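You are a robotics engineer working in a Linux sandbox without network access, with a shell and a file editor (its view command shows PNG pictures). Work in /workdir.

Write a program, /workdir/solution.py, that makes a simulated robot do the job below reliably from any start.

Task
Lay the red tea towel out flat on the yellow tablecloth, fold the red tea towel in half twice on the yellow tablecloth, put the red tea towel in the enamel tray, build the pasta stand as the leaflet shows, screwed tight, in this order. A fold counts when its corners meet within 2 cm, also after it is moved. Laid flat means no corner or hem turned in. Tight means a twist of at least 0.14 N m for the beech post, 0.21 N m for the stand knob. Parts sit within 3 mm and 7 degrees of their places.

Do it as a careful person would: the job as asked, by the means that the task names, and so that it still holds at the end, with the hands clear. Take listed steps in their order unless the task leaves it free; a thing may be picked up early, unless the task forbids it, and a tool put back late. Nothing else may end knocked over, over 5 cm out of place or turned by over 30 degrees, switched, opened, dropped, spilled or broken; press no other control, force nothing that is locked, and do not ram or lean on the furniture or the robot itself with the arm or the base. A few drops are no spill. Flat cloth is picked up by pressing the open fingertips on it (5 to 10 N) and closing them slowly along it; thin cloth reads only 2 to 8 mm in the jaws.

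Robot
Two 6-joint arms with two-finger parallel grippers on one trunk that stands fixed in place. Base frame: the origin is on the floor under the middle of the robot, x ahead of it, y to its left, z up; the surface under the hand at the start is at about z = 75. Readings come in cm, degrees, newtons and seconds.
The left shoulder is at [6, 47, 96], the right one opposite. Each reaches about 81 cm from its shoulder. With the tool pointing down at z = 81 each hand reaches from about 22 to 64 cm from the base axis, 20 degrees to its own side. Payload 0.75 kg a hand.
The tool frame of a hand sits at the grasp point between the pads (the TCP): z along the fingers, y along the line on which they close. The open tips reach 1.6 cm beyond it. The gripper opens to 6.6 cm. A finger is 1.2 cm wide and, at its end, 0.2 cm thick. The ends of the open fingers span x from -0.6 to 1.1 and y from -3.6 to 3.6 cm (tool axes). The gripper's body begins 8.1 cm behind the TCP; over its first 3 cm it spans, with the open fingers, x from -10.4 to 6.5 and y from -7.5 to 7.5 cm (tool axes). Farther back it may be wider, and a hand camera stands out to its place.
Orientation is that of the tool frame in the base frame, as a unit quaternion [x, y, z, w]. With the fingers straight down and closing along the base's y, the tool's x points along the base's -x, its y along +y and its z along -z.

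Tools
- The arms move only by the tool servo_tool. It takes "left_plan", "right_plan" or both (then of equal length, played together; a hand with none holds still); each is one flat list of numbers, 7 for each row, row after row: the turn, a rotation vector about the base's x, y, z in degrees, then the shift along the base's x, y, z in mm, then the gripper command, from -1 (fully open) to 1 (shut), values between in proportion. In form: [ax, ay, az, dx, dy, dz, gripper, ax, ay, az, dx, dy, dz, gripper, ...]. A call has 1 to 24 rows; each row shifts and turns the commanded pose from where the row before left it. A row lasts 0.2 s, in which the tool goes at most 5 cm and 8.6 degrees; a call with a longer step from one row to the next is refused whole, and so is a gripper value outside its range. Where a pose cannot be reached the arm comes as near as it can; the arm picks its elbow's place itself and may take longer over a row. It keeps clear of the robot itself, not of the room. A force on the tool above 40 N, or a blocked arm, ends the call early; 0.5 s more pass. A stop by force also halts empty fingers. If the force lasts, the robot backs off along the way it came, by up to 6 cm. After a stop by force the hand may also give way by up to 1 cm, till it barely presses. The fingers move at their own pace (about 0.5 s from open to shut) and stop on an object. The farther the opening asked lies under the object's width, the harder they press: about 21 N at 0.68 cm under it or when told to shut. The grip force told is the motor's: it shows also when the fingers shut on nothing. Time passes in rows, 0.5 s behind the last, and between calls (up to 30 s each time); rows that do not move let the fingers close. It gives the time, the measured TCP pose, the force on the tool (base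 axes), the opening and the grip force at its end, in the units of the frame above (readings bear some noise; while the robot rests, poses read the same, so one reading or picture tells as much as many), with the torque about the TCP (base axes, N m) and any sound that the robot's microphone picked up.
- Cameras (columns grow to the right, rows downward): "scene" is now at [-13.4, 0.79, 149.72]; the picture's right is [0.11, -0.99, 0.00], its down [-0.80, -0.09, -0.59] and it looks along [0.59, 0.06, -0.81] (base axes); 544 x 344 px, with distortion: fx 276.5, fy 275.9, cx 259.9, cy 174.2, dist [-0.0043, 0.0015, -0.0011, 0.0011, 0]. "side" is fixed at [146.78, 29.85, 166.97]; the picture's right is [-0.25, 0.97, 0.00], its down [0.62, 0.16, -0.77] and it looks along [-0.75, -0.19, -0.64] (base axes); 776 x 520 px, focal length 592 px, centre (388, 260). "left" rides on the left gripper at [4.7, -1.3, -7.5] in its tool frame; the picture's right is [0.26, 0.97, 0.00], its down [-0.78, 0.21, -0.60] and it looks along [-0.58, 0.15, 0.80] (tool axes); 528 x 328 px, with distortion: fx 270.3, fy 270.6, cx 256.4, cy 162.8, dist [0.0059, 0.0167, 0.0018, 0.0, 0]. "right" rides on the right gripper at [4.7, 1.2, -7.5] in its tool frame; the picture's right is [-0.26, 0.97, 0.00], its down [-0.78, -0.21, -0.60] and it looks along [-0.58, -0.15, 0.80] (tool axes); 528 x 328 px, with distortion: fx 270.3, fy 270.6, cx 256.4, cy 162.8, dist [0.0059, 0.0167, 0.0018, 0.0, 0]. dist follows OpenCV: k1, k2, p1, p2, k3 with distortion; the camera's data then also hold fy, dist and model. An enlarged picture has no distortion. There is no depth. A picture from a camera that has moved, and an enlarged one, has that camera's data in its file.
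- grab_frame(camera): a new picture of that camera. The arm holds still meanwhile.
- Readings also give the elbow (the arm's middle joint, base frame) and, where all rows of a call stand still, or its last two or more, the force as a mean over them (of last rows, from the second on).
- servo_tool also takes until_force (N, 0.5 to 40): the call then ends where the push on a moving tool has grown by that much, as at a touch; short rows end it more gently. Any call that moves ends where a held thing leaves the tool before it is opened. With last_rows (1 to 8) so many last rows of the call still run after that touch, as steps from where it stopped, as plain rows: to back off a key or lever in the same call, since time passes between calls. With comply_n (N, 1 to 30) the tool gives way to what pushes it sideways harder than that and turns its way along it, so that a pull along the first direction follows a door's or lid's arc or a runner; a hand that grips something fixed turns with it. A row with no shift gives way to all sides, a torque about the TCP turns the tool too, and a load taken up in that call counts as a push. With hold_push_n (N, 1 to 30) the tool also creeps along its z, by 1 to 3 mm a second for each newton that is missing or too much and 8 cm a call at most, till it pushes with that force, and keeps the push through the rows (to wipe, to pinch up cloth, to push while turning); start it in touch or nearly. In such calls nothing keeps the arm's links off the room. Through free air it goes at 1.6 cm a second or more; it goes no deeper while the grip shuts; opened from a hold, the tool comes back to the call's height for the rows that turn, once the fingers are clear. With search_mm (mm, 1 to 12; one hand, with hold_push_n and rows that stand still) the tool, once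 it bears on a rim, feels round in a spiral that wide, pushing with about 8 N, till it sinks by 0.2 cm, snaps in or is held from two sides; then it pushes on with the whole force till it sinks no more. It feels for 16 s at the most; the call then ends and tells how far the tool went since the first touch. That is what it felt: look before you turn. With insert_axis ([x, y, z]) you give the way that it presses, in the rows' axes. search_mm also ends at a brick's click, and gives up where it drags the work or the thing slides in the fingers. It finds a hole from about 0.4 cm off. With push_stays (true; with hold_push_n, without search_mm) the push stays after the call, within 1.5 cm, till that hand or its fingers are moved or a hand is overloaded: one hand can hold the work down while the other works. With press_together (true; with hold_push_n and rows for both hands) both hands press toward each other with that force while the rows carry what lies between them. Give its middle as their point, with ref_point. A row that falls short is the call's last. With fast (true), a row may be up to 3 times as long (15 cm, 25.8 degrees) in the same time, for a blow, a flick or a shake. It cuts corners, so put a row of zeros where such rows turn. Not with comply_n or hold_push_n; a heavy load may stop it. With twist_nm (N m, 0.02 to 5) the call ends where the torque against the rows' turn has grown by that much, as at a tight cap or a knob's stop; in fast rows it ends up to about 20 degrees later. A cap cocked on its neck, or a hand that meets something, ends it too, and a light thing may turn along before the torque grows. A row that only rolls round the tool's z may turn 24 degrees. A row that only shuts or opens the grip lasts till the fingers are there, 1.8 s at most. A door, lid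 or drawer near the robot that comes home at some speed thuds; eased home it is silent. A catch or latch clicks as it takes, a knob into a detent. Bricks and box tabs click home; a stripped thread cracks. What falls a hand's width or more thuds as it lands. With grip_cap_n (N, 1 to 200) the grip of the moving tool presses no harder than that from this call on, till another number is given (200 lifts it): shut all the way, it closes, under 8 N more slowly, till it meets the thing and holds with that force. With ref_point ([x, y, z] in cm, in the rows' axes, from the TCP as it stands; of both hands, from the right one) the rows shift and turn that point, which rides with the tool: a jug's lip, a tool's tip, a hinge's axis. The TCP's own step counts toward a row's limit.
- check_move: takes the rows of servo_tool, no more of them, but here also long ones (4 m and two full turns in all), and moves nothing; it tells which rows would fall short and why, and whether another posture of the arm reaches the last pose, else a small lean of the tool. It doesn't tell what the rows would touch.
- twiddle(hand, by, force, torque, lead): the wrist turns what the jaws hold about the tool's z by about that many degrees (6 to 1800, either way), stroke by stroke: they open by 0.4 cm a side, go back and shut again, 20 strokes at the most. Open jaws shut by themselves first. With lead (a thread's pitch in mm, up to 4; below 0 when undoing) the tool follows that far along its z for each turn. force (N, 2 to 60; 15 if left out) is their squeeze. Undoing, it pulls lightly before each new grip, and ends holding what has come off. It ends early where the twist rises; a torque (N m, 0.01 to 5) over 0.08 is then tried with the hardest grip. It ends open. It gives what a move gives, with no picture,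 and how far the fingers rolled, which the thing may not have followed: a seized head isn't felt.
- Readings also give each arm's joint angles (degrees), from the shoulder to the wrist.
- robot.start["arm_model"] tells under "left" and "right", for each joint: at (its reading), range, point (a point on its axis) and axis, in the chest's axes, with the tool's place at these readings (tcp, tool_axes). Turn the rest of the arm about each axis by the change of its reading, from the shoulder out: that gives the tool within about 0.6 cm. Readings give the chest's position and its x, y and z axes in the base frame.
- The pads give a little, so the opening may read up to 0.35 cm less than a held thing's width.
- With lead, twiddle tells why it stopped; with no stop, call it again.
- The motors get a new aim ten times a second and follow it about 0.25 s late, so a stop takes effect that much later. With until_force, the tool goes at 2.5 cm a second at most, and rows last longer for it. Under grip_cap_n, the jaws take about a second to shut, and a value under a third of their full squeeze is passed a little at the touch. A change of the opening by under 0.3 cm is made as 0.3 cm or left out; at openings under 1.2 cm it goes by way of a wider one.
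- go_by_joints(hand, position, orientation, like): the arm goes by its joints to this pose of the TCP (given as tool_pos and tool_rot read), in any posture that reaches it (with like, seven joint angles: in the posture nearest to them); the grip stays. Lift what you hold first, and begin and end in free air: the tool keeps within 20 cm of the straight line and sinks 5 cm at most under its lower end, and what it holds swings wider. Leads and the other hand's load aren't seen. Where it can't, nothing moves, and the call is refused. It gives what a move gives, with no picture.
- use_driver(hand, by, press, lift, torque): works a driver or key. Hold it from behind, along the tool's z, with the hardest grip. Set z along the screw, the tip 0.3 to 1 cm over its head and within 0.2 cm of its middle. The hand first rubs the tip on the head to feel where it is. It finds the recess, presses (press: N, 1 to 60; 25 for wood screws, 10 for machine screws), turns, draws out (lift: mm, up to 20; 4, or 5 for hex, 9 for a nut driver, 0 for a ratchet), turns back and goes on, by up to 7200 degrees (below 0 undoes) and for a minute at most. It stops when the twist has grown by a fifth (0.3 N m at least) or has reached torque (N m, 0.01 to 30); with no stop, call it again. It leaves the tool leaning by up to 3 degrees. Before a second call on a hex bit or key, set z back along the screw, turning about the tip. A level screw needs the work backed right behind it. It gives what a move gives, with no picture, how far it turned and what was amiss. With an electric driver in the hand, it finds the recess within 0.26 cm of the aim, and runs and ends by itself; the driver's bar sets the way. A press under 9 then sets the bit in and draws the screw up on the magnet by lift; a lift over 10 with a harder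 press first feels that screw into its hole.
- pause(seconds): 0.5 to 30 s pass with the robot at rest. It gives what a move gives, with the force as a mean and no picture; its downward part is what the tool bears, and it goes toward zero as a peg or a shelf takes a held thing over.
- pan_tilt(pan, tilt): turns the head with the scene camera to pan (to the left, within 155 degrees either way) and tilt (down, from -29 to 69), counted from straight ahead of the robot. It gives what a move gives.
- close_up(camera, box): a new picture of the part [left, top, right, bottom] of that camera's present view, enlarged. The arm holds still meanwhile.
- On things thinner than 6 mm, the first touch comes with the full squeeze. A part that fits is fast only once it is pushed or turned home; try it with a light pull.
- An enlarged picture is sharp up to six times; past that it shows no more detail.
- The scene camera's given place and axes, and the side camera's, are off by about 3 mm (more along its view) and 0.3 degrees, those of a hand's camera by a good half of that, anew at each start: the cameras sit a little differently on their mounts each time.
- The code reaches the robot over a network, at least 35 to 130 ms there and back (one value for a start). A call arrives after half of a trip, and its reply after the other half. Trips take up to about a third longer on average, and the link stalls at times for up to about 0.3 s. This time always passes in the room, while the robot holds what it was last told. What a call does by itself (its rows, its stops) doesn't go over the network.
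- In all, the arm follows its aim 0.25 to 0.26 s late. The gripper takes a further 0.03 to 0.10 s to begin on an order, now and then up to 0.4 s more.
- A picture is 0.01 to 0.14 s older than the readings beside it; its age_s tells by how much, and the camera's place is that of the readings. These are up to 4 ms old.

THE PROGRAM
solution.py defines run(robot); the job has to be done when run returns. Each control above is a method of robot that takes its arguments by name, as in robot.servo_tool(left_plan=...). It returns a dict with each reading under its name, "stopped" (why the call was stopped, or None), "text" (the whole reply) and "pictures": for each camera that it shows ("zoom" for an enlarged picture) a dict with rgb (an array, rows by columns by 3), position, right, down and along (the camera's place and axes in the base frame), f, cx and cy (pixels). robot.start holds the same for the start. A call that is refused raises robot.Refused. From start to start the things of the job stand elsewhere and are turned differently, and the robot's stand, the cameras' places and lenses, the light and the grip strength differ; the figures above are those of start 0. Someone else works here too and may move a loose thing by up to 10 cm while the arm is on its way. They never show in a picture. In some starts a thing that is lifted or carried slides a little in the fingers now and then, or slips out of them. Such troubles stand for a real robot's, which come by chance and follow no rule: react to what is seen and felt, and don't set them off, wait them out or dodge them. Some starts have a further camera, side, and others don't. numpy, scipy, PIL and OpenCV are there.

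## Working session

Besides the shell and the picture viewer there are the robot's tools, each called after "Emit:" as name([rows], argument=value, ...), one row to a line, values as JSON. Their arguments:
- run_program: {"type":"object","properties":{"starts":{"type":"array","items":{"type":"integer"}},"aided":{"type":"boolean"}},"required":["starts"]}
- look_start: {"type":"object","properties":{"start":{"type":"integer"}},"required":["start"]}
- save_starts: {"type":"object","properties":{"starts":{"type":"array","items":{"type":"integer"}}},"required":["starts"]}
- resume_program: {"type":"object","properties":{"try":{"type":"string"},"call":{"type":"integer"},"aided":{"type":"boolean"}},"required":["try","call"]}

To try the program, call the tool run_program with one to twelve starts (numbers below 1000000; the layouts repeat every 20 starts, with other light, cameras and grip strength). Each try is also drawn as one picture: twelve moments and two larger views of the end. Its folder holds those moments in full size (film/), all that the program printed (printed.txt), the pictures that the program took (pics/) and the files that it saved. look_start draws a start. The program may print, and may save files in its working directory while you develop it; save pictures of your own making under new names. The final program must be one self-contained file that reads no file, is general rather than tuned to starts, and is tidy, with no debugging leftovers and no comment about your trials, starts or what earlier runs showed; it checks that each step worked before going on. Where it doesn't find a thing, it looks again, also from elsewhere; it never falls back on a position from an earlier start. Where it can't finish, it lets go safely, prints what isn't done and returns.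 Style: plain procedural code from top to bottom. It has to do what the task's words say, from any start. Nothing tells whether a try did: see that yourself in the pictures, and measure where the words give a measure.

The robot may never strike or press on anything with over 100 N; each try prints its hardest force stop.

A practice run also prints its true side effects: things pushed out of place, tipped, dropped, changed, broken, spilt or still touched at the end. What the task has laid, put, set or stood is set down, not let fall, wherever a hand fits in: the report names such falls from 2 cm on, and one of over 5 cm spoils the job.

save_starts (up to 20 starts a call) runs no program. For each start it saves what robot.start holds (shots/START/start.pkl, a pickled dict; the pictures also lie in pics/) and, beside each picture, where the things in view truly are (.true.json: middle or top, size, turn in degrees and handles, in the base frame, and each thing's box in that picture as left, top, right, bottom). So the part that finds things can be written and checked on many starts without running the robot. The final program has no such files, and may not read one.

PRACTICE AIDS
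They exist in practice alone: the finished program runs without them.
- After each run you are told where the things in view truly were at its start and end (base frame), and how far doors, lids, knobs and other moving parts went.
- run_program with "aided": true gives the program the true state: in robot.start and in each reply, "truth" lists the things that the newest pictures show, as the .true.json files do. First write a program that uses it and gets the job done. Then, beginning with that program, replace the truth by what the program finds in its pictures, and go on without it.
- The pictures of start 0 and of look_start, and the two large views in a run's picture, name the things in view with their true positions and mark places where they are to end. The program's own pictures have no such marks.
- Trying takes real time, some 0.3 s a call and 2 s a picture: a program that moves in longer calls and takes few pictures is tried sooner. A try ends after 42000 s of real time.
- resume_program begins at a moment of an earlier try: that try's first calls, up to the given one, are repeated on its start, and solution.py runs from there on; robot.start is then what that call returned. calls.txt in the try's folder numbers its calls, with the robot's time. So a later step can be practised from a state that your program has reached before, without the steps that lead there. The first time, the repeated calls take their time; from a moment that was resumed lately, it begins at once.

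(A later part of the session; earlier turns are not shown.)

```bash
cd /workdir; sed -n 420,811p src/towel.py; cat src/main.py
```

```text
            take_edge(bring_near(), 4.2 if S["shakes"] == 3 else 2.2)
        else:
            take_corners(towel)
        fling_out()
        towel = see_towel()
        for k in np.flatnonzero((abs(towel["cut"] - 1.4) < 0.6) & lies_along(towel)):
            pat(towel["corners"][k], unit(inside_corner(towel["corners"], k) - towel["corners"][k]))
            towel = see_towel()
        need(lies_along(towel) and is_flat(towel), "the towel does not lie flat")
    S["shakes"], S["stripes"] = 0, {fold: stripes_along(towel, fold) for fold in (1, 2)}
    checkpoint('flat')


def slide(corners, goal, turn):
    """Strokes the towel till its far right corner is at goal; the fingers press where that also turns it by about that much."""
    middle, best = corners.mean(0), (np.inf, None)
    inner = np.array([inside_corner(corners, k) for k in range(4)])
    for start in np.linspace(np.linspace(inner[0], inner[1], 17), np.linspace(inner[3], inner[2], 17), 25).reshape(-1, 3):
        end, arm = goal + rot(turn * UP) @ (start - corners[1]), start - middle
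        off = np.radians(wrap(bearing(end - start) - bearing(arm)))
        turned = off - 2 * np.arctan(np.tan(off / 2) * np.exp(-norm(end - start) * norm(arm) / (norm(arm) ** 2 + (0.29 * apart(*corners[::2])) ** 2)))
        ahead = ((corners - start) @ unit(end - start)).max()
        cost = abs(np.degrees(turned) - turn) + 0.7 * max(ahead - 12, 0) + 0.05 * ahead + max(apart(start, shoulder("left")) - 55, 0)
        if end[0] > S["edge"] + 2.2 and cost < best[0]:
            best = cost, [start, end]
    log("slide", turn, best[0], *np.ravel(best[1] or [])[[0, 1, 3, 4]])
    need(best[1], "the towel cannot be slid into place")
    stroke(best[1], np.clip(turn, -35, 35))


def push_out(length):
    """Slides the towel out over the table's edge, a little askew, till the right hand reaches its far edge; returns what is seen of it then."""
    for k in range(8):
        towel = see_towel()
        corners = towel["corners"]
        yaw = bearing(corners[2] - corners[1]) - 90
        centre = shoulder("right") + 2.3 * heading(yaw) + 11 * heading(yaw + 90)
        goal = on_table(0, 0.9)
        goal[0] = min(centre[0] + np.sqrt(max((REACH - 2.3) ** 2 - (goal[1] - centre[1]) ** 2, 0)), S["edge"] + 0.7 * length)
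        lying = (goal[0] - S["edge"] + (corners[2, 0] - corners[1, 0]) / 2) / heading(yaw)[0]
        log('out', yaw, goal, lying / length, apart(corners[1], centre))
        if abs(yaw + 3) > 9 or corners[1, 0] > goal[0] + (17 if lying > (0.465 - 0.008 * k) * length else 5):
            slide(corners, on_table(np.clip(corners[1, 0] - S["edge"] - 11, 0.78 * length, length + 2), 0.9), ASKEW - yaw)
        elif corners[1, 0] > goal[0] + 5:
            slide(corners, goal - vec(0.3, 0.3, 0), np.clip(ASKEW - yaw, -4, 0))
        elif apart(corners[1], centre) > REACH - 1.3 or corners[1, 1] < S["board"] - 0.7:
            stroke(inside_corner(corners, 1) + np.outer((0, apart(goal, corners[1]) + 0.5), unit(goal - corners[1])))
        else:
            return towel
    raise Failed("the towel is not where both hands reach it")


def sides_at(towel, back):
    """Where the towel's right and left side are, that far from its far edge."""
    corners, outline = towel["corners"], towel["outline"]
    v = unit(corners[2] - corners[1])
    across = outline[abs((outline - corners[1]) @ np.cross(UP, v) - back) < 1]
    right = (across - corners[1:3].mean(0)) @ v < 0
    need(right.any() and not right.all(), "the towel's sides are not to be seen")
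    return np.array([across[right].mean(0), across[~right].mean(0)])


def take_far_edge(towel, length, layers):
    """Both hands gather the far edge at its ends and draw the near end up onto the table by it; returns the span between them."""
    corners = towel["corners"]
    v = unit(corners[2] - corners[1])
    inward = np.cross(UP, v)
    pair = corners[1] + np.outer((sides_at(towel, 3) - corners[1]) @ v + vec(INSET, -2 * INSET), v)
    pair = np.array([edge_at(towel["outline"], point, inward) - 0.1 * inward for point in pair])
    log('planned', pair[:, :2].ravel())
    gather(dict(right=(pair[0], inward), left=(pair[1], inward)), layers, bite=BITE[layers], lead=LEAD[layers], exact=True)
    hs('shut'); peek(layers == 2)
    if layers == 1:
        unjam(HANDS)
    else:
        unjam(["left"], 0.95)
        follow(lines({hand: [(pose(hand)[0] + 0.5 * UP, pose(hand)[1])] for hand in HANDS}, 0.13))
        hs('bear'); peek(True)
    hs('pinched'); tw('pinched'); log('lean', angle(pose('right')[1][:, 2], -UP))
    S["twist"] = dict.fromkeys(HANDS, 0)
    span = min(apart(*pair), (tips("left") - tips("right")) @ v + 0.3)
    pair = level_pair(0, INSET + 1.2, span)
    both([raised(both_tips(), 0.5, 1.5), raised(both_tips(), 2, 5), raised(pair, 0.85 * length - 1.8, 0.2 * length + 5.4)], 1.2, True)
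    both([raised(pair, length / 2 + 6, 0.32 * length)], 1.2)
    S['span'] = span; checkpoint('drawn%d' % layers)
    return span


def near_corners():
    """The corners of the end that trails from the hands."""
    outline = towel_in(see_table())["outline"]
    return np.array([outline[outline @ way < (outline @ way).min() + 0.15].mean(0) - 0.2 * way for way in (heading(40), heading(-45))])


def lower_half(pair):
    """How far the towel's near edge and its crease lie ahead of two places, or None."""
    m, v = table_map(see_table()), unit(pair[1] - pair[0])
    u, beside = np.cross(v, UP), np.arange(-2, apart(*pair) + 3, 0.3)
    found = []
    for ahead, beyond in ((np.arange(4, -7, -0.1), ~m["towel"]), (np.arange(8, 25, 0.1), m["bare"])):
        grid = cells(pair[0] + beside[:, None, None] * v + ahead[:, None] * u)[..., ::-1]
        towel, beyond = (sample(mask.astype(np.float32), grid) > 0.5 for mask in (m["towel"], beyond))
        rows, steps = np.nonzero(towel[:, :-18] & towel[:, 10:-8] & ~towel[:, 11:-7] & beyond[:, 14:-4] & beyond[:, 18:])
        if len(rows) < 12:
            return None
        line = least_squares(lambda c: np.polyval(c, beside[rows]) - ahead[steps + 10], (0, 0), loss="soft_l1", f_scale=0.2).x
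        found.append(np.polyval(line, (0, apart(*pair))))
    return found


def swing(pair, length, radii, tilt):
    """Carries the held edge down an arc about the middle of the towel, whose near edge is at pair."""
    u = np.cross(unit(pair[1] - pair[0]), UP)
    arc = [(length / 2 - radii * heading(a)[0], np.maximum((radii - 0.8) * heading(a)[1], 1.6)) for a in (85, 62, 40, 20, 0)]
    both([raised(pair + np.outer(along, u), 0, height) for along, height in arc], 1.2, True, tilt)


def swing_over(span, length, aside_by, tilt, spare, beyond=0.0):
    """Lays the held edge over the end that trails from it, anew with a wider or narrower swing till the crease is at half the length.

    A folded right side looks short enough while its crease still lies flat; one more swing, wider there by beyond, rolls that up.
    """
    near = near_corners()
    hs('drawn'); tw('drawn'); errs('drawn'); log('near', near[:, :2].ravel(), 'span', span)
    v = unit(near[1] - near[0])
    pair, u = near[1] - np.outer(2 * INSET + aside_by + vec(span, 0), v), np.cross(v, UP)
    radii, drawn, excess = length / 2 - 6.1 + 0.4 * spare, both_tips(), np.zeros(2)
    for _ in range(5):
        if excess.min() < -0.6:
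            both([drawn], 1.2)
        swing(pair, length, radii, tilt)
        edge, crease = lower_half(pair) or (np.zeros(2), length / 2 - spare)
        pair = pair + np.outer(edge, u)
        excess = crease + spare - edge - length / 2
        log('SWING', radii, 'edge', edge, 'excess', excess, 'along', (both_tips() - pair) @ u)
        excess = (excess + excess.mean()) / 2
        radii = np.clip(length / 2 - (both_tips() - pair) @ u + 1.05 * excess, length / 2 - 7.5, length / 2 - 2)
        if (abs(excess) < (0.55, 0.4)).all():
            break
    if beyond and excess[0] > -0.2:
        swing(pair, length, radii + vec(beyond, -0.15), tilt)
    hs('low'); tw('low')
    let_go(*HANDS, width=3.2)


def brush_off():
    """Takes the open hands away toward the robot, which tips over what stands up between their fingers."""
    carry({hand: [fingertips(hand, tips(hand) - back * heading(0), height, yaw_of(hand), 9) for back, height in ((0.5, 2.8), (4.5, 3.8))] for hand in HANDS}, 1.2, rest=0)


def turn_out_hem(back):
    """The edge that was held lies rolled up; it unrolls when both hands slide the folded towel out over the table's edge and back."""
    for _ in range(4):
        towel = see_towel()
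        errs('released'); checkpoint('released')
        corners, sides = towel["corners"], sides_at(towel, 3.5)
        pair = sides + np.outer((2.3, -0.13 * apart(*sides)), unit(sides[1] - sides[0]))
        if apart(pair[0], shoulder("right")) < REACH + 10.8:
            break
        stroke(inside_corner(corners, 0) + np.array([ORIGIN, on_table(0.8, 1.2) - corners[0]]))
    hover({hand: fingertips(hand, point, 0.7, 90) for hand, point in zip(("right", "left"), pair)})
    bear({hand: still([0] * 5) for hand in HANDS}, 4, push_stays=True)
    errs('pressed')
    for x in (1.3, back):
        rub(dict(zip(("right", "left"), level_pair(x, 3.8, apart(*pair) + 0.7))), 90, 0)
        hs('slid'); tw('slid')
    rise(HANDS, TABLE + 5, rest=0)


def measured(*size, within=2.5):
    """The corners of the towel, which has to have that length and width; it is drawn up first if it hangs over the table's edge."""
    corners = see_towel()["corners"]
    if corners[::3, 0].min() < S["edge"] + 0.3 and sides_of(corners)[::2].min() < size[0] - 2:
        draw_up(size[0])
        corners = see_towel()["corners"]
    log('sides', sides_of(corners)); errs('now')
    need(abs(sides_of(corners) - np.tile(size, 2)).max() < within, "the towel does not lie evenly")
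    return corners


def fold_once():
    """Lays the towel's far half over its near one."""
    length, width = TOWEL
    measured(length, width)
    swing_over(take_far_edge(push_out(length), length, 1) - 0.4, length, 0.5, -20, SPARE[1])
    attempt(turn_out_hem, 14.5)


def fold_again():
    """Folds the doubled towel in half; the outer layer has the longer way round the crease."""
    length, width = TOWEL[1], TOWEL[0] / 2
    measured(length, width, within=3)
    swing_over(take_far_edge(push_out(length), length, 2), length, 0.1, 9, SPARE[2], 0.9)
    brush_off()
    attempt(turn_out_hem, 16.5)


def turn_round():
    """Drags the once folded towel round by the left end of its crease, till its right side faces the robot."""
    corners = measured(TOWEL[0] / 2, TOWEL[1], within=4.5)
    stroke([inside_corner(corners, 2), *(on_table(*at) for at in TURN)], -60)


def pat(corner, inward):
    """Wipes open and presses down a corner that a grip has left curled up."""
    yaw, top = bearing(corner - shoulder("left")), corner[2] - TABLE
    travel({"left": fingertips("left", corner + 4.5 * inward, top + 3, yaw, 0)}, TABLE + 8, opening=0, rest=0)
    for way in (((4.5, 0.7), (2.5, 0.3)), ((2.3, 1.0), (1.4, 0.3))):
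        carry({"left": [fingertips("left", corner + at * inward, top + height, yaw, 0) for at, height in way]}, 1.0, 0)
        bear({"left": still([0] * 3)}, 3)
        hs('pat')
    rise(["left"], TABLE + 5, rest=0)
    errs('PATTED')


def from_above(point, yaw):
    """A picture of the left hand's camera from straight over point, looking on toward yaw."""
    R = tool(yaw, -22)
    travel({"left": (drawn_in("left", point + 30 * UP - R @ S["mount"]["left"]["eye"], R, 2), R)}, TABLE + 8, opening=OPEN, rest=3)
    return look("left")


def see_layers(corner, inward, beside, fold):
    """Looks at a corner of the folded towel; returns the corner, how far the top layer ends short of it, and how much more than half the length lies under that."""
    half, yaw = TOWEL[fold - 1] / 2, closing_along(inward, corner, "left")
    m = table_map(from_above(corner + 2 * beside + (half - 5) * inward - 7 * heading(yaw), yaw), corner[2] + 0.3)
    outline = places(largest(cloth_at(m, corner)), corner[2])
    edge = edge_at(outline, edge_at(outline, corner + 3.5 * inward, beside) + 3 * beside, inward)
    over = apart(edge, edge_at(outline, edge, -inward)) - half
    least = max(over - 0.5, -0.6)
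    short = (np.angle(stripes_at(m, edge, inward, 4.2) / S["stripes"][fold]) / (2 * np.pi) * STRIPE - least) % STRIPE + least
    return edge - 3 * beside, short, over


def jog(edge, way, short):
    """One finger pins what shows beyond the top layer at that point of the edge, and the other draws the top layer up to it."""
    inset, wide, slope = max(0.25, short - 1.6), 5.0, 5
    by = min(short - inset + 0.7, 2.3)
    R = rot(slope * np.cross(way, UP)) @ tool(closing_along(way, edge, "left"))
    p = edge + (inset + wide / 2 + 0.15) * way - R @ FINGERTIP
    travel({"left": (p - 1.5 * way + 4.5 * UP, R)}, TABLE + 8, opening=wide)
    p = p + edge_off("left", edge, way) * way
    for height in (2.5, 0.6):
        reach({"left": (p + height * UP, R)}, 0.3, 1.5)
    hs('down')
    press({"left": slope * np.sign(R[:, 1] @ way)}, 6)
    hs('pressed'); peek(True)
    S["grip"]["left"] = wide - by
    bear({"left": sum((row((ORIGIN, LEVEL), (-by / 8 * way, LEVEL), wide - by * k / 4) for k in range(1, 5)), [])}, 6)
    peek(True)
    shift("left", 2.5 * UP + 0.6 * way, rest=0)


def even_up(k, crease, fold, floor=0.0):
    """Makes the layers meet at the towel's corner k, which lies across that fold from the corner crease; tells whether they do."""
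    corners = see_towel()["corners"] + floor * UP
    beside = unit(corners[crease - 2] - corners[k])
    inward = np.cross(beside, UP) * np.sign(np.cross(beside, UP) @ (corners[crease] - corners[k]))
    corner, short, over = see_layers(corners[k], inward, beside, fold)
    for _ in range(4):
        if short > 1.15 - 0.3 * fold and not floor:
            jog(corner + 4 * beside, unit(inward - 0.4 * (fold - 1) * beside), short)
            errs('JOGGED')
        pat(corner + 0.4 * inward + 0.4 * fold * UP, unit(inward + beside))
        corner, short, over = see_layers(corner, inward, beside, fold)
        if short < 1 or floor:
            break
    return short < 1.3 + 2 * floor + S["leeway"] and over < 0.7 + S["leeway"] / 2


def see_packet():
    """The corners of the twice folded towel."""
    towel = see_towel()
    size = np.sort(cv2.minAreaRect(towel["outline"][:, :2].astype(np.float32))[1])
    log('packet', size); errs('now')
    need(abs(size - np.sort(TOWEL) / 2 - 0.5).max() < 3, "the towel is not folded evenly")
    return towel["corners"]


def slide_to_side():
    """Slides the folded towel to the table's left side till its four corners stand out over it; returns where to take them, and how it is turned."""
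    for _ in range(5):
        pic = from_above(on_table(-2, 48.5) + 6 * UP, 20)
        m = table_map(pic, TABLE)
        side = S.setdefault("side", step_in(m, m["tints"][1], 1, (on_table(3, 55), (S["edge"] + 18, AREA[1][1] - 1, TABLE))))
        corners = towel_in(pic)["corners"] if m["towel"].sum() * CELL ** 2 > 200 else see_packet()
        corners = np.roll(corners, 1 - np.argmin(corners @ heading(102)), 0)
        yaw = bearing(corners[3] - corners[0] + corners[2] - corners[1])
        tip = corners[0] + (TOWEL[0] / 2 - 0.2) * unit(corners[3] - corners[0])
        start, end = tip - (OVERHANG + 2.1) * heading(yaw + DIAGONAL), vec(S["edge"] + 8.5, side - 2, TABLE)
        log('overhang', side, 'tip', tip, 'yaw', yaw, end - start)
        if -0.8 < tip[1] - side - OVERHANG < 1.2 and abs(start[0] - end[0]) < 3:
            return vec(tip[0] + 2.4, side + 0.7, TABLE - 0.8), yaw
        back = max(start[1] - end[1], 0) * heading(90)
        stroke(np.linspace(start, end + 0.3 * unit(end - start), 3) - back, np.clip(68 - yaw, -apart(start, end), apart(start, end)))
    raise Failed("the towel's corners do not stand out over the table's side")


def take_stack(point):
    """The left hand takes the four corners by their faces, one finger under them, and lifts the towel till it hangs from them."""
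    for yaw in range(20, 70, 2):
        R = rot(-75 * heading(yaw)) @ tool(yaw)
        if posture("left", point + vec(0, 1.2, -1.2) - R @ FINGERTIP, R) is not None:
            break
    rolled, before = R @ rot(-14 * UP), vec(-6, 1.5, 0)
    travel({"left": (point + before - rolled @ FINGERTIP, rolled)}, TABLE + 16, opening=OPEN)
    log('yaw', yaw); hs('before'); peek(True); tw('before')
    reach({"left": (point - rolled @ FINGERTIP, rolled)}, 0.3, 1.2)
    hs('round'); peek(True); tw('round')
    grip("left", 0, grip_cap_n=SQUEEZE)
    if grip("left", 0) < 0.15:
        let_go("left", width=OPEN)
        shift("left", before)
        raise Failed("the hand did not get hold of the towel's corners")
    hs('clamped'); peek(True); errs('CLAMPED')
    path = [(point + vec(0, -back, up), rot(dip * heading(10)) @ R) for back, up, dip in ((0, 3, 10), (2, 9, 48), (7, 25, 48))]
    need(carry({"left": [(p - R @ FINGERTIP, R) for p, R in path]}, 1.5), "the towel slipped from the hand")
    hs('hangs'); errs('HANGS'); tw('hangs')


def lay_in_tray():
    """Lifts the folded towel by its corners and lays it down trailing along the tray's diagonal."""
    tray = see_tray()
    point, turned = slide_to_side()
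    take_stack(point)
    middle, yaw = tray_in(see_table()) or tray
    log('tray', middle, yaw)
    held, R, back = tips("left"), pose("left")[1], -heading(yaw + DIAGONAL)
    start, end = at_height(middle + 13.5 * back, held[2]), middle - 7.2 * back + (0.8 + angle(R[:, 2], -UP) / 20) * UP
    R = rot(min(yaw - turned - 2, 42) * UP) @ R
    for way in ([start], [at_height(start, TABLE + 21.5), (start + end) / 2 - 1.5 * UP], [end]):
        need(carry({"left": [(p - R @ FINGERTIP, R) for p in way]}, 1.2, rest=3), "the towel slipped from the hand")
        hs('carried'); errs('CARRIED'); tw('carried')
    let_go("left", width=2.4)
    shift("left", -5 * R[:, 2], step=1.0)
    sz('in', middle, 13); errs('IN'); tw('in')


def in_tray():
    middle, yaw = see_tray()
    outline = places(largest(table_map(see_table(), TABLE + 1)["checks"]))
    log('in tray', abs((outline - middle) @ rot(yaw * UP)).max(0))
    return len(outline) and (abs((outline - middle) @ rot(yaw * UP))[:, :2] < vec(*TRAY) / 2 + 1.8).all()


def fold_and_stow():
    """Slides the tray aside to make room for the towel's steps, and back after them."""
    S["leeway"] = S.get("leeway", -0.1) + 0.1
    attempt(move_tray, (on_table(31.5, TOWEL[1] + 10.5 + TRAY[0] / 2), 90))
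    attempt(lay_flat, tries=10)
    attempt(fold_once)
    checkpoint('fold1')
    attempt(turn_round)
    checkpoint('turned')
    need(attempt(even_up, 3, 0, 1) and attempt(even_up, 2, 1, 1), "the corners do not meet after the first fold")
    checkpoint('even1')
    attempt(fold_again)
    checkpoint('fold2')
    see_packet()
    need(attempt(even_up, 3, 2, 2), "the corners do not meet after the second fold")
    checkpoint('even2')
    attempt(lay_in_tray)
    checkpoint('in')
    need(in_tray(), "the towel is not in the tray")
    attempt(move_tray, S["home"])
    need(attempt(even_up, 2, 1, 2, 0.4) and in_tray(), "the corners do not meet in the tray")


def make_room():
    """Finds the free part of the tablecloth; if the right hand could not work there, pushes the board with the stand's parts a little aside."""
    see_towel()
    S["edge"], S["board"] = free_area(table_map(see_table(), TABLE))
    log('edge', S["edge"], S["board"])
    first, goal = S["board"], max(S["board"] - 3.9, shoulder("right")[1] + 59)
    for _ in range(3 * (first > goal + 1.5)):
        if S["board"] > goal + 0.7:
            stroke([on_table(22, 2.2), on_table(22, goal - S["board"] + 0.4)])
            let_down()
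            S["board"] = free_area(table_map(see_table(), TABLE))[1]
            log('board', S["board"])
    if S["board"] != first:
        survey()


def tidy_towel():
    attempt(make_room)
    try:
        attempt(fold_and_stow, tries=6)
    finally:
        if "home" in S:
            attempt(move_tray, S["home"])
    checkpoint('towel'); errs('END')


# ---------------------------------------------------------------- the job

def get_ready():
    """Finds the stand's parts, and learns from looking at them where each arm truly is."""
    mount_cameras(S["robot"].start)
    survey()
    for hand in HANDS:
        calibrate(hand, VIEWS[hand])
        log(hand, S['errors'][hand])
        park(hand)
    checkpoint('cal')


def give_up():
    """Sets down what the hands hold, and takes them clear."""
    for hand in HANDS:
        try:
            if S["grip"][hand] < S["opening"][hand] - 0.08 and tips(hand)[2] > TABLE + 2 and S["held"].get(hand, [""])[0] != "stand":
                shift(hand, (TABLE + 2 - tips(hand)[2]) * UP, until_force=12)
            let_go(hand, width=OPEN)
            park(hand, height=min(pose(hand)[0][2] + 6, TABLE + 40))
        except Failed as problem:
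            print(f"The {hand} hand stays where it is: {problem}.")


def run(robot):
    setup(robot)
    steps = {get_ready: "finding the things", tidy_towel: "laying the towel flat, folding it twice and putting it in the tray", build_stand: "building the pasta stand"}
    for step, what in list(steps.items()):
        try:
            step()
            del steps[step]
        except Failed as problem:
            log('FAILED', problem); checkpoint('failed')
            print(f"Gave up {what}, because {problem}.")
            give_up()
        if get_ready in steps:
            break
    print(f"Not done: {'; '.join(steps.values())}." if steps else "The folded towel is in the tray and the pasta stand is built.")
```

```bash
cd /workdir; sed -n 1,330p src/stand.py
```

```text
# ---------------------------------------------------------------- handling the parts

WIDTH = dict(foot=0.8, post=2.2, hub=2 * FACE, washer=2.6, knob=3.0, rod=1.0)  # between the fingers
BOARD = 0.9  # the height of the board on which the kit is laid out


def find(name):
    """Searches the table for a part that is not where it was, from several head positions."""
    kind = kind_of(name)
    park(*(hand for hand in HANDS if not holds(hand) or S["held"][hand][0] != "stand"), height=TABLE + 31 * bool(S["built"]))
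    for pan, tilt in ((None, None), (-15, 58), (25, 58), (0, 40)):
        if pan is not None:
            point_head(pan, tilt)
        others = [pose for other, pose in S["parts"].items() if kind_of(other) == kind]
        found = search(table_views(), kind, 1, others) or search(table_views(), kind)
        if found:
            break
    if pan is not None:
        point_head(*HEAD)
    need(found, f"the {kind} is not found")
    S["parts"] = {other: pose for other, pose in S["parts"].items() if kind_of(other) != kind or not overlap(kind, pose, found[0])}
    S["parts"][name] = found[0]
    S["strays"].add(name)


def spot(hand, name):
    """Corrects the place of a part by a picture of the hand's camera, and tells whether it is there.

    Of a part that has strayed only the scene camera's line of sight is known: it may lie on the board or beside it.
    """
    kind, (p, R), eye = kind_of(name), S["parts"][name], S["lens"]["scene"]["eye"]
    pic, lowest = look(hand, extent(kind, p, R), 3), TABLE + WIDTH[kind] / 2 * (kind in LYING)
    levels = {p[2], lowest, lowest + BOARD} if name in S["strays"] else {p[2]}
    fits, covers = [], known_shapes(name)
    for off in (0.4 * np.sqrt(k) * heading(137.5 * k) for k in range(13)):
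        for start in (eye + (p - eye) * (z - eye[2]) / (p[2] - eye[2]) for z in levels):
            for turn in (0, 15, -15) if kind == "hub" else (0,):
                seen, axes, share = refine([pic], kind, start + off, rot(turn * UP) @ R, 0.8 - 0.5 * bool(off.any()), covers=covers)
                fits.append((share - 0.15 * norm(seen - start), share, seen, axes))
        _, share, seen, axes = max(fits, key=lambda f: f[0])
        if share > CLEAR[kind] + 0.1:
            break
    log('spot', name, seen, seen - p, rotvec(axes @ R.T), share)
    S["parts"][name] = seen, axes
    S["strays"].discard(name)
    return share > 0.8 * CLEAR[kind]


def take(hand, name, grasp, opening, within=0.1, height=11):
    """Picks a part up; grasp gives the tool's pose for the part's."""
    if name not in S["parts"]:
        find(name)
    p, R = grasp(*S["parts"][name])
    travel({hand: (drawn_in(hand, p - 7 * R[:, 2], R), R)}, TABLE + height, opening=OPEN)
    there = spot(hand, name)
    at, turned = S["parts"].pop(name)
    need(there, f"the {kind_of(name)} is not where it was")
    p, R = grasp(at, turned)
    move(hand, p - 3 * R[:, 2], R, opening=opening)
    settle(hand, p - 3 * R[:, 2], R, 0.25, tries=2)
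    if not move(hand, p, R, step=1.2)["stopped"]:
        settle(hand, p, R, within, tries=3)
        here, axes = pose(hand)
        S["held"][hand] = name, R.T @ (at - p) + axes.T @ (p - here) * (1, 0, 1), R.T @ turned
        grip(hand, 0)
        log('take', name, axes.T @ (here - p), rotvec(axes @ R.T), S["force"][hand], S["opening"][hand])
    if not holds(hand):
        release(hand)
        raise Failed(f"the fingers miss the {kind_of(name)}")


def holds(hand):
    """Whether the fingers are as far apart as the part that they should hold."""
    name = S["held"].get(hand, [""])[0]
    return bool(name) and abs(S["opening"][hand] - WIDTH.get(kind_of(name), WIDTH["knob"]) + 0.15) < 0.35


def held_pose(hand):
    (p, R), (_, at, turned) = pose(hand), S["held"][hand]
    return p + R @ at, R @ turned


def holding_at(hand, p, R):
    """The tool pose that brings the held part to p, turned as the tool is at R."""
    return p - R @ S["held"][hand][1], R


def release(hand, by=1.6):
    """Opens the fingers and draws them back."""
    S["held"].pop(hand, None)
    grip(hand, min(max(S["opening"][hand] + by, 2.5), OPEN))
    shift(hand, -5 * pose(hand)[1][:, 2], step=1.5, rest=0)


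def set_down(hand, p, R):
    """Lowers the held part till it stands at p, and lets go."""
    name, goal = S["held"][hand][0], holding_at(hand, p, R)[0]
    reach({hand: (goal + 0.9 * UP, R)}, 0.3, 1.5)
    for _ in range(6):
        before = pose(hand)[0][2]
        shift(hand, min(goal[2] - before, -0.3) * UP, step=0.5)
        log('  down', pose(hand)[0] - goal, S["force"][hand])
        if pose(hand)[0][2] < goal[2] + 0.06 or before - 0.08 < pose(hand)[0][2] < goal[2] + 0.35:
            break
    here, turned = held_pose(hand)
    S["parts"][name] = at_height(here, p[2]), turn_onto(turned[:, 2], UP) @ turned
    release(hand)


def lay_down(p, R, length):
    """The right hand lays its long part down, ending at that pose; an arc round the part's far end levels it however it hangs in the fingers."""
    name, way = S["held"]["right"][0], unit(at_height(-R[:, 0], 0))
    arc = [(p + length * (1 - heading(a)[0]) * way + (0.3 + length * heading(a)[1]) * UP, rot(-a / 4 * R[:, 1]) @ R) for a in range(80, -1, -20)]
    travel({"right": arc[0]})
    carry({"right": arc[1:]}, 1.5)
    release("right")
    find(name)


def outward(hand, p):
    return bearing(p - shoulder(hand))


def leaning(hand, point, R, toward, spare=2.0, grip_point=ORIGIN):
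    """The tool pose with grip_point (tool axes) at point, leaning from R toward a heading as far as the reach asks."""
    for lean in range(0, 80, 2):
        axes = rot(lean * heading(toward - 90)) @ R
        if norm(point - axes @ (grip_point + 20 * UP) - shoulder(hand)) < REACH - spare:
            break
    return point - axes @ grip_point, axes


def fit_held(hand, pics, loose, swings=(0,)):
    """Corrects how the part lies in the hand by pictures of it; it may have slid, or swung round the closing line by one of swings."""
    name, (p, R), (here, axes) = S["held"][hand][0], held_pose(hand), pose(hand)
    shapes, covers, pivot, best = SHAPES[kind_of(name)], known_shapes(), here + 0.8 * axes[:, 2], (p, R, 0.0)
    for reach, swing in ((reach, swing) for reach in (0.7, 1.8) for swing in swings):
        turn = rot(swing * axes[:, 1])
        found = fit(pics, shapes, pivot + turn @ (p - pivot), turn @ R, loose, reach, covers, axes)[:3]
        best = max(best, found, key=lambda f: f[2] - 0.05 * norm(f[0] - p))
        if best[2] > CLEAR[kind_of(name)] + 0.08 * (reach < 1 and swing != swings[-1]):
            break
    seen, R, share, _ = fit(pics, shapes, *best[:2], loose, 0.3, covers, axes)
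    log('held', name, seen - foot(), 'by', axes.T @ (seen - p), 'at', axes.T @ (seen - here), 'axis', axes.T @ R[:, 2], 'tilt', angle(R[:, 2], UP), share)
    if share > 0.65 * CLEAR[kind_of(name)]:
        S["held"][hand] = name, axes.T @ (seen - here), axes.T @ R
    return share > 0.65 * CLEAR[kind_of(name)]


def see_held(hand, cameras, loose, swings):
    """Looks how the part lies in the hand, and tells whether it is seen there."""
    points = extent(kind_of(S["held"][hand][0]), *held_pose(hand))
    return holds(hand) and fit_held(hand, [look(camera, points, 1.5 + 0.2 * max(swings)) for camera in cameras], loose, swings)


def line_up(hand, p, axis, within=0.06):
    """Brings the held part to p, and its axis along axis."""
    R, at = turn_onto(held_pose(hand)[1][:, 2], axis) @ pose(hand)[1], S["held"][hand][1]
    if norm(p - R @ at - pose(hand)[0]) > 0.5:
        move(hand, p - R @ at, R, step=1.2)
    return settle(hand, p - R @ at, R, within, at, along=axis)


def roll(hand, by, step=23.5, **options):
    """Turns the tool about its own axis by the last joint alone; tells how far it went, and whether it was stopped."""
    n, before = min(int(abs(by) / step) + 1, 24), S["q"][hand][5]
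    rows = row((ORIGIN, LEVEL), (ORIGIN, rot(S["aim"][hand][:, 2] * by / n)), S["grip"][hand]) * n
    reply = call("servo_tool", **{hand + "_plan": rows}, **options)
    log('  roll', by, before - S["q"][hand][5], reply[hand + "_moment"], S["force"][hand], pose(hand)[0], rotvec(turn_onto(pose(hand)[1][:, 2], -UP)), S["opening"][hand])
    return before - S["q"][hand][5], bool(reply["stopped"])


def wind_to(hand, joint):
    """Rolls the free hand till its last joint has that angle."""
    go_to(hand, np.r_[S["q"][hand][:5], joint])


# ---------------------------------------------------------------- seeing the stand

ENTRY = dict(post=3.4, hub=24.35, washer=25.9, knob=25.9)  # the height over the table at which a part meets what it goes on
SEAT = dict(post=2.2, hub=22.2, washer=24.4, knob=24.8)  # and the height at which it ends
TIGHT = dict(post=0.14, knob=0.21)  # N m
THREAD = 0.55  # how much higher a threaded part stands before it is turned
HOLES = SEAT["hub"] + 1.1
ROD, SOCKET, DROOP = 7.25, 1.63, 1.7  # half the length of a rod, how deep it goes into the hub, and how far it then hangs
SLANT = 43  # how far the fingers lean that hold a rod


def foot():
    return S["parts"]["foot"][0]


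def stand_yaw():
    return bearing(S["parts"]["foot"][1][:, 0])


def place_stand(p, yaw):
    S["parts"]["foot"] = at_height(p, TABLE), rot(yaw * UP)


def fit_stand(pic, height, covers=(), turns=(0,), reach=0.8):
    """Where a picture shows the stand, judged at that height, its yaw, and the share of its outline found; the hub may have turned by one of turns."""
    (p, R), best = S["parts"]["foot"], None
    shapes = placed(shapes_of("foot"), -height * UP, LEVEL)
    for turn in turns:
        found = fit([pic], shapes, p + height * UP, rot(turn * UP) @ R, (0.6, 0.6, 0.2, 0.5, 0.5, 4), reach, covers)[:3]
        best = max(best or found, found, key=lambda f: f[2])
        if best[2] > 0.75:
            break
    log('   stand', pic.get('hand'), best[0] - height * UP - p, bearing(best[1][:, 0]), angle(best[1][:, 2], UP), best[2])
    return best[0] - height * UP, bearing(best[1][:, 0]), best[2]


def need_stand(seen):
    """If the stand is not seen at its place, looks for its foot round about, and has the step begin again."""
    if not seen:
        for p, _ in search([look("scene", foot(), 22)], "foot"):
            place_stand(on_level(S["lens"]["scene"], project(S["lens"]["scene"], p), TABLE), stand_yaw())
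        raise Failed("the stand is not where it was")


def spot_stand(height):
    """Corrects the place of the stand's top, which has that height, by the scene camera and then by the left hand's."""
    seen = False
    for camera, turns, reach in (("scene", (0, -9, 9, -18, 18), 1.8), ("left", (0,), 0.4)):
        p, yaw, share = fit_stand(look(camera, [foot() + 2 * UP, foot() + (height - 3) * UP], 7), height, (), turns, reach)
        if share > 0.5:
            place_stand(p, yaw)
            seen = True
    need_stand(seen)


def gauge(hand, cameras, point, margin, loose):
    """Corrects where the held part is believed to be, relative to the stand, by pictures that show both round point."""
    kind, pics = kind_of(S["held"][hand][0]), []
    for camera in cameras:
        pic = look(camera, point, margin)
        p, yaw, share = fit_stand(pic, point[2] - TABLE, placed(SHAPES[kind], *held_pose(hand)))
        if share > 0.45:
            place_stand(foot() if pics else p, yaw)
            pics.append(dict(pic, eye=pic["eye"] + foot() - p))
    swings = (0, 5, -5, 11, -11, 18, -18) if kind in LYING else (0,)
    need_stand(pics)
    need(holds(hand) and len(pics) > 1 and fit_held(hand, pics, loose, swings), f"the {kind} is not seen at the stand")


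def socket(hole):
    """The mouth of one of the hub's eight holes, and the way into it."""
    out = heading(stand_yaw() + 45 * hole)
    return foot() + HOLES * UP + FACE * out, -out


def hanging(hole):
    """The axes of a rod in its hole; its own axis points outward."""
    return lying(stand_yaw() + 45 * hole) @ rot((0, DROOP, 0))


def note_rods():
    """Lets the rods that are in the hub count as things that hide others."""
    p, R = S["parts"]["foot"]
    rods = [drum(socket(hole)[0], socket(hole)[0] + 13 * hanging(hole)[:, 2], 0.75, (0, 0), False) for hole in S["filled"]]
    S["built"] = [s for s in S["built"] if s["circles"] or s["lines"]] + placed(rods, -R.T @ p, R.T)


def see_rods():
    """For each hole, how clearly the scene camera shows a rod in it, from -1 to 1, and how far that rod stands out beyond its place."""
    pic = look("scene", foot() + HOLES * UP, 17)
    p, yaw, share = fit_stand(pic, HOLES, reach=1.5, turns=(0, -9, 9, -18, 18))
    need_stand(share > 0.45)
    place_stand(p, yaw)
    pic["eye"] = pic["eye"] + foot() - p
    covers = [s for s in placed(shapes_of("foot"), *S["parts"]["foot"]) if s["circles"] or s["lines"]]

    def shown(mouth, axis, low, high, rims=(0, 0)):
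        _, pixels, normals = edges(pic, [drum(mouth + low * axis, mouth + high * axis, 0.5, rims)], covers, 2)
        return edge_strength(pic, pixels[:, None], normals[:, None])[0].mean() if len(pixels) > 5 else 0.3

    clear, out, end = np.zeros(8), np.zeros(8), 2 * ROD - SOCKET + 0.15
    for hole in range(8):
        mouth, R = socket(hole)[0], hanging(hole)
        mouth, R, share, _ = fit([pic], stack((0.3, end - 0.5, 0.5, (0, 0))), mouth, R, (0.04, 0.04, 0, 1, 1, 0), 0.25, covers, R)
        clear[hole] = np.clip(4 * share - 2, -1, 1) * (share > 0)
        out[hole] = max(np.arange(-0.6, 1.7, 0.05), key=lambda d: shown(mouth, R[:, 2], end + d - 1, end + d - 0.15, (0, 1))
                        - shown(mouth, R[:, 2], end + d + 0.15, end + d + 1))
    log('   see_rods', clear, out)
    return clear, out


# ---------------------------------------------------------------- building the stand

def building_site():
    """A bare place on the tablecloth where the left hand can work straight down and the right hand reaches the hub."""
    bare = table_map(look("scene", box_corners((22, 66), (0, 45), (TABLE,))), TABLE)["bare"].astype(np.uint8)
    room = cv2.distanceTransform(cv2.morphologyEx(bare, cv2.MORPH_CLOSE, disc(0.6)), cv2.DIST_L2, 5) * CELL
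    points = places(np.dstack(np.indices(room.shape)))
    cost = np.linalg.norm(points - at_height(shoulder("left") + vec(36, -27, 0), TABLE), axis=-1) + 8 * np.maximum(8.7 - room, 0)
    need(cost.min() < 7, "there is no room to build where both hands reach")
    return points[np.unravel_index(np.argmin(cost), cost.shape)]


def move_foot(site):
    """Lifts the foot by its stud to the building site; the arm rises only as it draws the load nearer."""
    take("left", "foot", lambda p, R: leaning("left", p + 2.35 * UP, tool(outward("left", p)), outward("left", p), 4.5, FINGERTIP), 3)
    (p, R), toward = pose("left"), unit(at_height(site - pose("left")[0], 0))
    turned = rot(wrap(outward("left", site) - outward("left", p)) * UP) @ R
    path = [(p + 1.6 * UP + 0.3 * toward, R), (p + 3 * UP + 3 * toward, R), holding_at("left", site + 3.6 * UP, turned)]
    need(carry({"left": path}, 1.3, 0.3), "the foot has slipped")
    hs('moved')
    set_down("left", site, turned)
    p, yaw, share = fit_stand(look("scene", extent("foot", foot(), LEVEL), 3), 2, reach=2)
    if share < 0.45 or apart(p, site) > 3:
        del S["parts"]["foot"]
        raise Failed("the foot is not at its place")
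    place_stand(p, 0)


def fetch_post():
    """The right hand picks the post up by its lower half and passes its top to the left hand."""
    if not holds("right"):
        take("right", "post", lambda p, R: leaning("right", p + 7.5 * R[:, 2], tool(bearing(R[:, 2])), bearing(R[:, 2]) + 90, 1.5, 0.5 * UP), 3.7)
        S["cradle"] = pose("right")
        rise(["right"], TABLE + 12, 2.5)
    meeting = shoulder("right") + vec(30, 50, -3)
    way = outward("right", meeting)
    travel({"right": (meeting, tool(way, 45))}, TABLE + 16, 3.5)
    if not see_held("right", ["scene"], (0.5, 0.1, 0.2, 0.5, 3, 0.5), (0, 4, -4, 8, -8, 12, 16, 20)) and holds("right"):
        lay_down(*S["cradle"], 16.5)
    need(holds("right"), "the post has slipped in the fingers")
```

```bash
cd /workdir; sed -n 330,643p src/stand.py
```

```text
    need(holds("right"), "the post has slipped in the fingers")

    def top(back):
        p, R = held_pose("right")
        return p + (18.9 + back) * R[:, 2], turn_onto(UP, R[:, 2]) @ tool(way - 90)

    travel({"left": top(9)}, TABLE + 30, opening=OPEN)
    need(see_held("right", ["left", "scene"], (0.4, 0.4, 0.4, 2, 3, 2), (0, -3, 3)), "the post is not seen in the right hand")
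    move("left", *top(3), opening=4.5)
    settle("left", *top(3), 0.25, tries=2)
    move("left", *top(0), step=1.2)
    settle("left", *top(0), 0.08)
    (p, R), (here, axes) = held_pose("right"), pose("left")
    S["held"]["left"] = "post", axes.T @ (p - here), axes.T @ R
    grip("left", 0)
    if not holds("left"):
        release("left", 3)
        park("left", height=TABLE + 40)
        raise Failed("the left hand misses the post")
    release("right", 2.5)
    shift("right", -4 * heading(way), rest=0)


def pass_on(name, height, opening):
    """The right hand brings a small part to the place where the left can take it straight from above."""
    place = S["handy"]
    lean = angle(leaning("right", place + height * UP, tool(0), outward("right", place), 2.0, FINGERTIP)[1][:, 2], -UP)

    def grasp(p, R=None):
        return leaning("right", p + height * UP, tool(outward("right", p), lean), outward("right", p), 1.0, FINGERTIP)

    if not holds("right"):
        take("right", name, grasp, opening)
    R = rot(wrap(outward("right", place) - outward("right", pose("right")[0])) * UP) @ pose("right")[1]
    travel({"right": holding_at("right", place + 3 * UP, R)}, TABLE + 9, 3.5)
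    set_down("right", place, R)


def fetch(name):
    """The left hand takes a small part from above."""
    height, opening = dict(hub=(0.4, OPEN), washer=(0.1, 4), knob=(1.45, 4.5))[name]

    def grasp(p, R):
        yaw = outward("left", p) + 40
        yaw += wrap(bearing(R[:, 0]) - yaw, 45) * (name == "hub")
        return leaning("left", p + (height - 0.15 * (name == "washer")) * UP, tool(yaw), outward("left", p), 1.0, vec(0.2, 0, TIP))

    if name not in S["parts"] and not holds("right"):
        find(name)
    if holds("right") or apart(S["parts"][name][0], shoulder("left")) > 60:
        pass_on(name, height, opening)
    park("right")
    travel({"left": (drawn_in("left", at_height(S["parts"][name][0], TABLE + 30), tool(0)), tool(0))}, TABLE + 31)
    take("left", name, grasp, opening)


def put_on(name):
    """The left hand lowers its part onto the stand's axis, while the right hand's camera watches from the side."""
    entry, rest = ENTRY[name], SEAT[name] + THREAD * (name in ("post", "knob"))
    loose = (0.3, 0.3, 0.3, *dict(post=(1, 1, 0), hub=(0.3, 1, 4)).get(name, ORIGIN))
    way, upright = outward("right", foot()), turn_onto(S["held"]["left"][2][:, 2], -UP)

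    def seen():
        gauge("left", ("scene", "right", "left")[:2 if name == "hub" else 3], foot() + entry * UP, dict(post=7, hub=5).get(name, 4), loose)
        p, R = held_pose("left")
        return apart(p, foot()), p[2] - TABLE, angle(R[:, 2], UP)

    over = holding_at("left", foot() + (entry + 1.8) * UP, tool(40) @ upright)
    travel({"left": over}, over[0][2] + 2, 3.5)
    height, lean = (entry + 4, 30) if name == "post" else (entry + 1, 45)
    travel({"right": leaning("right", foot() + height * UP - 16 * heading(way), tool(way, lean), way)}, TABLE + 12, opening=OPEN)
    off, height, tilt = seen()
    for _ in range(5):
        for _ in range(4):
            line_up("left", foot() + (entry + 0.3) * UP, UP)
            off, height, tilt = seen()
            if off < 0.07 and tilt < 1.2:
                break
        shift("left", (max(entry - 0.6, rest - 0.1) - height) * UP, step=0.3)
        hs('down')
        off, height, tilt = seen()
        tp(name)
        if height < entry - 0.3 and off < 0.25 and tilt < 4:
            if height > rest + 0.1:
                shift("left", (rest - 0.1 - height) * UP, step=0.4)
                hs('home')
            return
        shift("left", (entry + 0.6 - height) * UP, step=0.5)
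    raise Failed(f"the {name} does not go on")


def seated(name):
    """Whether the scene camera shows a part on the stand at the height at which it belongs."""
    p = foot() + SEAT[name] * UP
    pic = look("scene", p + np.outer((-2, 3 + 20 * (name == "post")), UP), 4 + 4 * (name == "post"))
    pic["eye"] = pic["eye"] + foot() - fit_stand(pic, SEAT[name], placed(SHAPES[name], p, S["parts"]["foot"][1]), reach=1.2)[0]
    fits = [fit([pic], SHAPES[name], p + up * UP, S["parts"]["foot"][1], (0.04, 0.04, 0.4, 0.3, 0.3, 4), 0.2, known_shapes()) for up in (0, 0.5, 1)]
    at, _, found, _ = max(fits, key=lambda f: f[2])
    log('seated', name, at - p, found)
    return at[2] - p[2] < 0.3 and found > 0.5 * CLEAR[name]


def mount(name):
    """Brings a part and puts it on the stand."""
    if not holds("left"):
        fetch_post() if name == "post" else fetch(name)
    put_on(name)
    if name == "hub":
        place_stand(foot(), bearing(held_pose("left")[1][:, 0]))
    if name in ("hub", "washer"):
        release("left")
        need(seated(name), f"the {name} is not seated")
    else:
        park("right")
    S["built"] = S["built"] + placed(SHAPES[name], SEAT[name] * UP, LEVEL)


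def regrip(name, height, joint):
    """The left hand lets go of the stand's top, rolls till its last joint has that angle, and takes hold again, upright and leaning on it."""
    grip("left", WIDTH[name] + 1.6)
    wind_to("left", joint)
    for _ in range(2):
        spot_stand(height)
        R = turn_onto(pose("left")[1][:, 2], -UP) @ pose("left")[1]
        settle("left", foot() + height * UP - 0.12 * R[:, 0], R, 0.12, tries=4, along=0.8 * UP)
        bias("left", 2 * heading(outward("left", foot())) - 4 * UP)
        if grip("left", 0) > WIDTH[name] - 0.5:
            S["held"]["left"] = "stand", ORIGIN, LEVEL
            return
        release("left", 4)
    raise Failed(f"the fingers miss the {name}")


def screw(name, height, push):
    """Turns a part down its thread till it is snug; then presses the foot down and turns on slowly till the twist is well over what is asked."""
    snug, spare = False, 0.08
    for _ in range(18):
        regrip(name, height, 0 if snug else 160)
        if not snug:
            snug = roll("left", 320, twist_nm=0.09)[1]
            continue
        call("servo_tool", left_plan=still([0] * 5), hold_push_n=push, push_stays=True)
        hs('pressed')
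        tight = roll("left", 36, 1.5, twist_nm=TIGHT[name] * (1.1 + 3.5 * spare), hold_push_n=push)[1]
        text2(S["reply"])
        pushed("left", -UP)
        tp(name)
        if tight:
            return
        snug, spare = False, spare / 2
    raise Failed(f"the {name} does not get tight")


def present(hole):
    """The left hand lifts the stand by its knob and turns it till the hole faces the right arm; it keeps hold, its camera beside that hole."""
    way = outward("right", S["site"])
    for _ in range(5):
        by = min(wrap(way - bearing(socket(hole)[1]) - 168) + 168, 280)
        joint = wrap(S["q"]["left"][5] + way + 55 - bearing(-pose("left")[1][:, 0]) - 90) + 90
        regrip("knob", SEAT["knob"] + 3.0, min(joint, 168) - by * (by > 12))
        p, back = pose("left")[0], S["site"] - foot()
        back *= 4 / max(norm(back), 4)
        if by > 12 or norm(back) > 2.5:
            bias("left", 9 * UP)
            follow(lines({"left": [(p + 1.2 * UP + share * back, pose("left")[1]) for share in (0.2, 1)]}, 0.9), free=False)
            hs('lifted')
            place_stand(foot() + back, stand_yaw() - roll("left", -by * (by > 12), 15, twist_nm=0.12)[0])
            move("left", p + back - 0.1 * UP, step=0.4, free=False)
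            bias("left", -4 * UP)
            hs('lowered')
        clear = see_rods()[0]
        steps = max(range(-3, 5), key=lambda k: clear[(np.array(S["filled"], int) + k) % 8].sum() - 0.4 * abs(k))
        place_stand(foot(), stand_yaw() + 45 * steps)
        if abs(wrap(way - bearing(socket(hole)[1]))) < 13 and holds("left"):
            return
    raise Failed("the stand does not turn")


def rod_tip(mouth, inward):
    """How far the tip of the held rod is past the mouth, and how far beside its axis."""
    p, R = held_pose("right")
    off = p + ROD * R[:, 2] - mouth
    return off @ inward, off - (off @ inward) * inward


def aim_rod(tip, axis, **options):
    """Moves the held rod's tip to a point, and turns the rod along axis."""
    R = turn_onto(held_pose("right")[1][:, 2], axis) @ pose("right")[1]
    move("right", *holding_at("right", tip - ROD * axis, R), **options)


def feed_rod(mouth, inward):
    """Steers the rod into the hole in short steps, so that no joint has to turn back, and tells whether it went in."""
    side, knob = np.cross(UP, inward), pose("left")[0]
    for _ in range(16):
        (depth, off), axis = rod_tip(mouth, inward), held_pose("right")[1][:, 2]
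        yielded = (pose("left")[0] - knob) @ inward
        log('  feed', depth, off @ side, off[2], angle(axis, inward), S["force"]["right"] @ inward, yielded)
        if yielded > 0.1 or depth > SOCKET + 0.4 or -0.45 < depth < -0.1 and norm(off) > 0.22 or not holds("right"):
            break
        kept, step = off * (depth > -0.1), 0.7 if 0.3 < depth < SOCKET - 0.6 else 0.35
        by_wrist = rot(2.3 * ((kept - off) @ side) * UP) @ axis  # the wrist steers more finely than the shoulder
        aim_rod(mouth + (depth + step) * inward + kept, inward if depth < -1.4 and angle(by_wrist, inward) > 1 else by_wrist, step=0.8, rest=0)
    return depth - yielded > SOCKET - 0.7


def rod_grasp(p, R, lean=SLANT, back=3.5):
    """The tool pose that holds a lying rod that far behind its middle."""
    axes, low = tool(bearing(R[:, 2]), lean), p[2] < TABLE + USUAL["rod"] - 0.3
    return p - back * R[:, 2] - axes @ (vec(0.35 + lean / 170, 0, 1.25) if low else vec(0.3, 0, 0.9)), axes


def take_rod(name):
    """The right hand takes a rod by its back end with slanted fingers; a stray one in whatever way keeps the hand clear of the robot and the stand."""
    (p, R), back = S["parts"][name], 3.5 - np.random.uniform(0, 2) * (name in S["strays"])
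    yaw = wrap(bearing(R[:, 2]) - outward("right", p), 180) + outward("right", p)
    for lean, turn in ((lean, turn) for lean in (SLANT, 20, 0) for turn in (0, 180)):
        at, axes = rod_grasp(p, lying(yaw + turn), lean, back)
        body = at + axes @ vec(6, 0, -9)
        if name not in S["strays"] or body[0] > shoulder("right")[0] + 15 and apart(at - 15 * axes[:, 2], foot()) > 19 and posture("right", at, axes) is not None:
            S["parts"][name] = p, lying(yaw + turn)
            return take("right", name, lambda p, R: rod_grasp(p, R, lean, back), 2.8, 0.15)
    raise Failed("a rod lies out of reach")


def fetch_rod(hole):
    """The right hand brings the rod that lies nearest to the stand before a hole; one that sits badly in the fingers is laid down again."""
    if not holds("right"):
        present(hole)
        rods = [name for name in S["parts"] if kind_of(name) == "rod"]
        name = min(rods, key=lambda name: (name not in S["strays"], apart(S["parts"][name][0], foot())), default="rod")
        if name not in S["parts"]:
            find(name)
        take_rod(name)
    mouth, inward = socket(hole)
    travel({"right": (mouth - (ROD + 8.4) * inward + 0.9 * UP, tool(bearing(inward), SLANT))}, TABLE + 16, 4)
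    seen = see_held("right", ["scene"], (0.4, 0.1, 0.3, 0.5, 4, 0.5), (0, 8, -8, 16, -16))
    if holds("right") and not (seen and angle(held_pose("right")[1][:, 2], inward) < 16):
        shift("right", -8 * inward - 10 * UP, rest=0)
        lay_down(*rod_grasp(S["spare"] + 0.5 * UP, lying(outward("right", S["spare"])), 35), 11)
    need(holds("right"), "a rod has slipped in the fingers")


def push_rod_home(hole, out):
    """The right hand's shut fingertips push in a rod that stands out by that much."""
    (mouth, inward), axis = socket(hole), hanging(hole)[:, 2]
    R = tool(bearing(inward), SLANT)
    end = mouth + (2 * ROD - SOCKET) * axis - R @ vec(0, 0, TIP)
    move("right", end + (out + 4) * axis, R, opening=0)
    for gap in np.linspace(out + 1.6, -0.2, 5):
        move("right", end + gap * axis, R, step=0.8, rest=0)
    shift("right", 4 * UP - 5 * inward, step=2, rest=0)


def insert_rod(hole):
    """The right hand slides a rod into a hole of the hub, which the left hand holds."""
    fetch_rod(hole)
    mouth, inward = socket(hole)
    aim_rod(mouth - 1.9 * inward, inward, step=1.2)
    gauge("right", ("scene", "left"), mouth - 3 * inward, 7, (0.3, 0.3, 0.3, 1.5, 1.5, 1.5))
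    mouth, inward = socket(hole)
    if not feed_rod(mouth, inward):
        shift("right", -3 * inward, step=1)
        raise Failed("a rod does not go into the hub")
    del S["held"]["right"]
    grip("right", 2.0)
    grip("right", 3.5)
    shift("right", 4.5 * UP - 7 * inward, step=2, rest=0)
    for _ in range(3):
        clear, out = (values[hole] for values in see_rods())
        tp('rod')
        need(clear > 0, "a rod has not stayed in the hub")
        if out < 0.2:
            break
        push_rod_home(hole, out)
    S["filled"].append(hole)
    note_rods()


def build_stand():
    for name in {"foot", "hub"} - set(S["parts"]):
        find(name)
    S["spare"], S["handy"] = foot(), S["parts"]["hub"][0]  # places on the board that come free
    park()
    S["site"] = building_site()
    attempt(move_foot, S["site"])
    checkpoint('foot')
    attempt(mount, "post", tries=4)
    checkpoint('post')
    attempt(screw, "post", SEAT["post"] + 19.0, 5)
    checkpoint('tight')
    release("left")
    for name in ("hub", "washer", "knob"):
        attempt(mount, name, tries=4)
        checkpoint(name)
    attempt(screw, "knob", SEAT["knob"] + 3.25, 10)
    checkpoint('screwed')
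    insert_rods()


def insert_rods():
    if not S["filled"]:
        spot_stand(HOLES)
        last = outward("right", S["site"]) + 190
        place_stand(foot(), last - (last - stand_yaw()) % 45)
    for hole in (0, 6, 4, 2, 1, 7, 5, 3):
        if hole not in S["filled"]:
            attempt(insert_rod, hole, tries=6)
            checkpoint('rod%d' % hole)
    release("left")
    park(height=TABLE + 31)
    clear, out = see_rods()
    tp('rod')
    need(clear.min() > -0.5, "a rod is missing")
```

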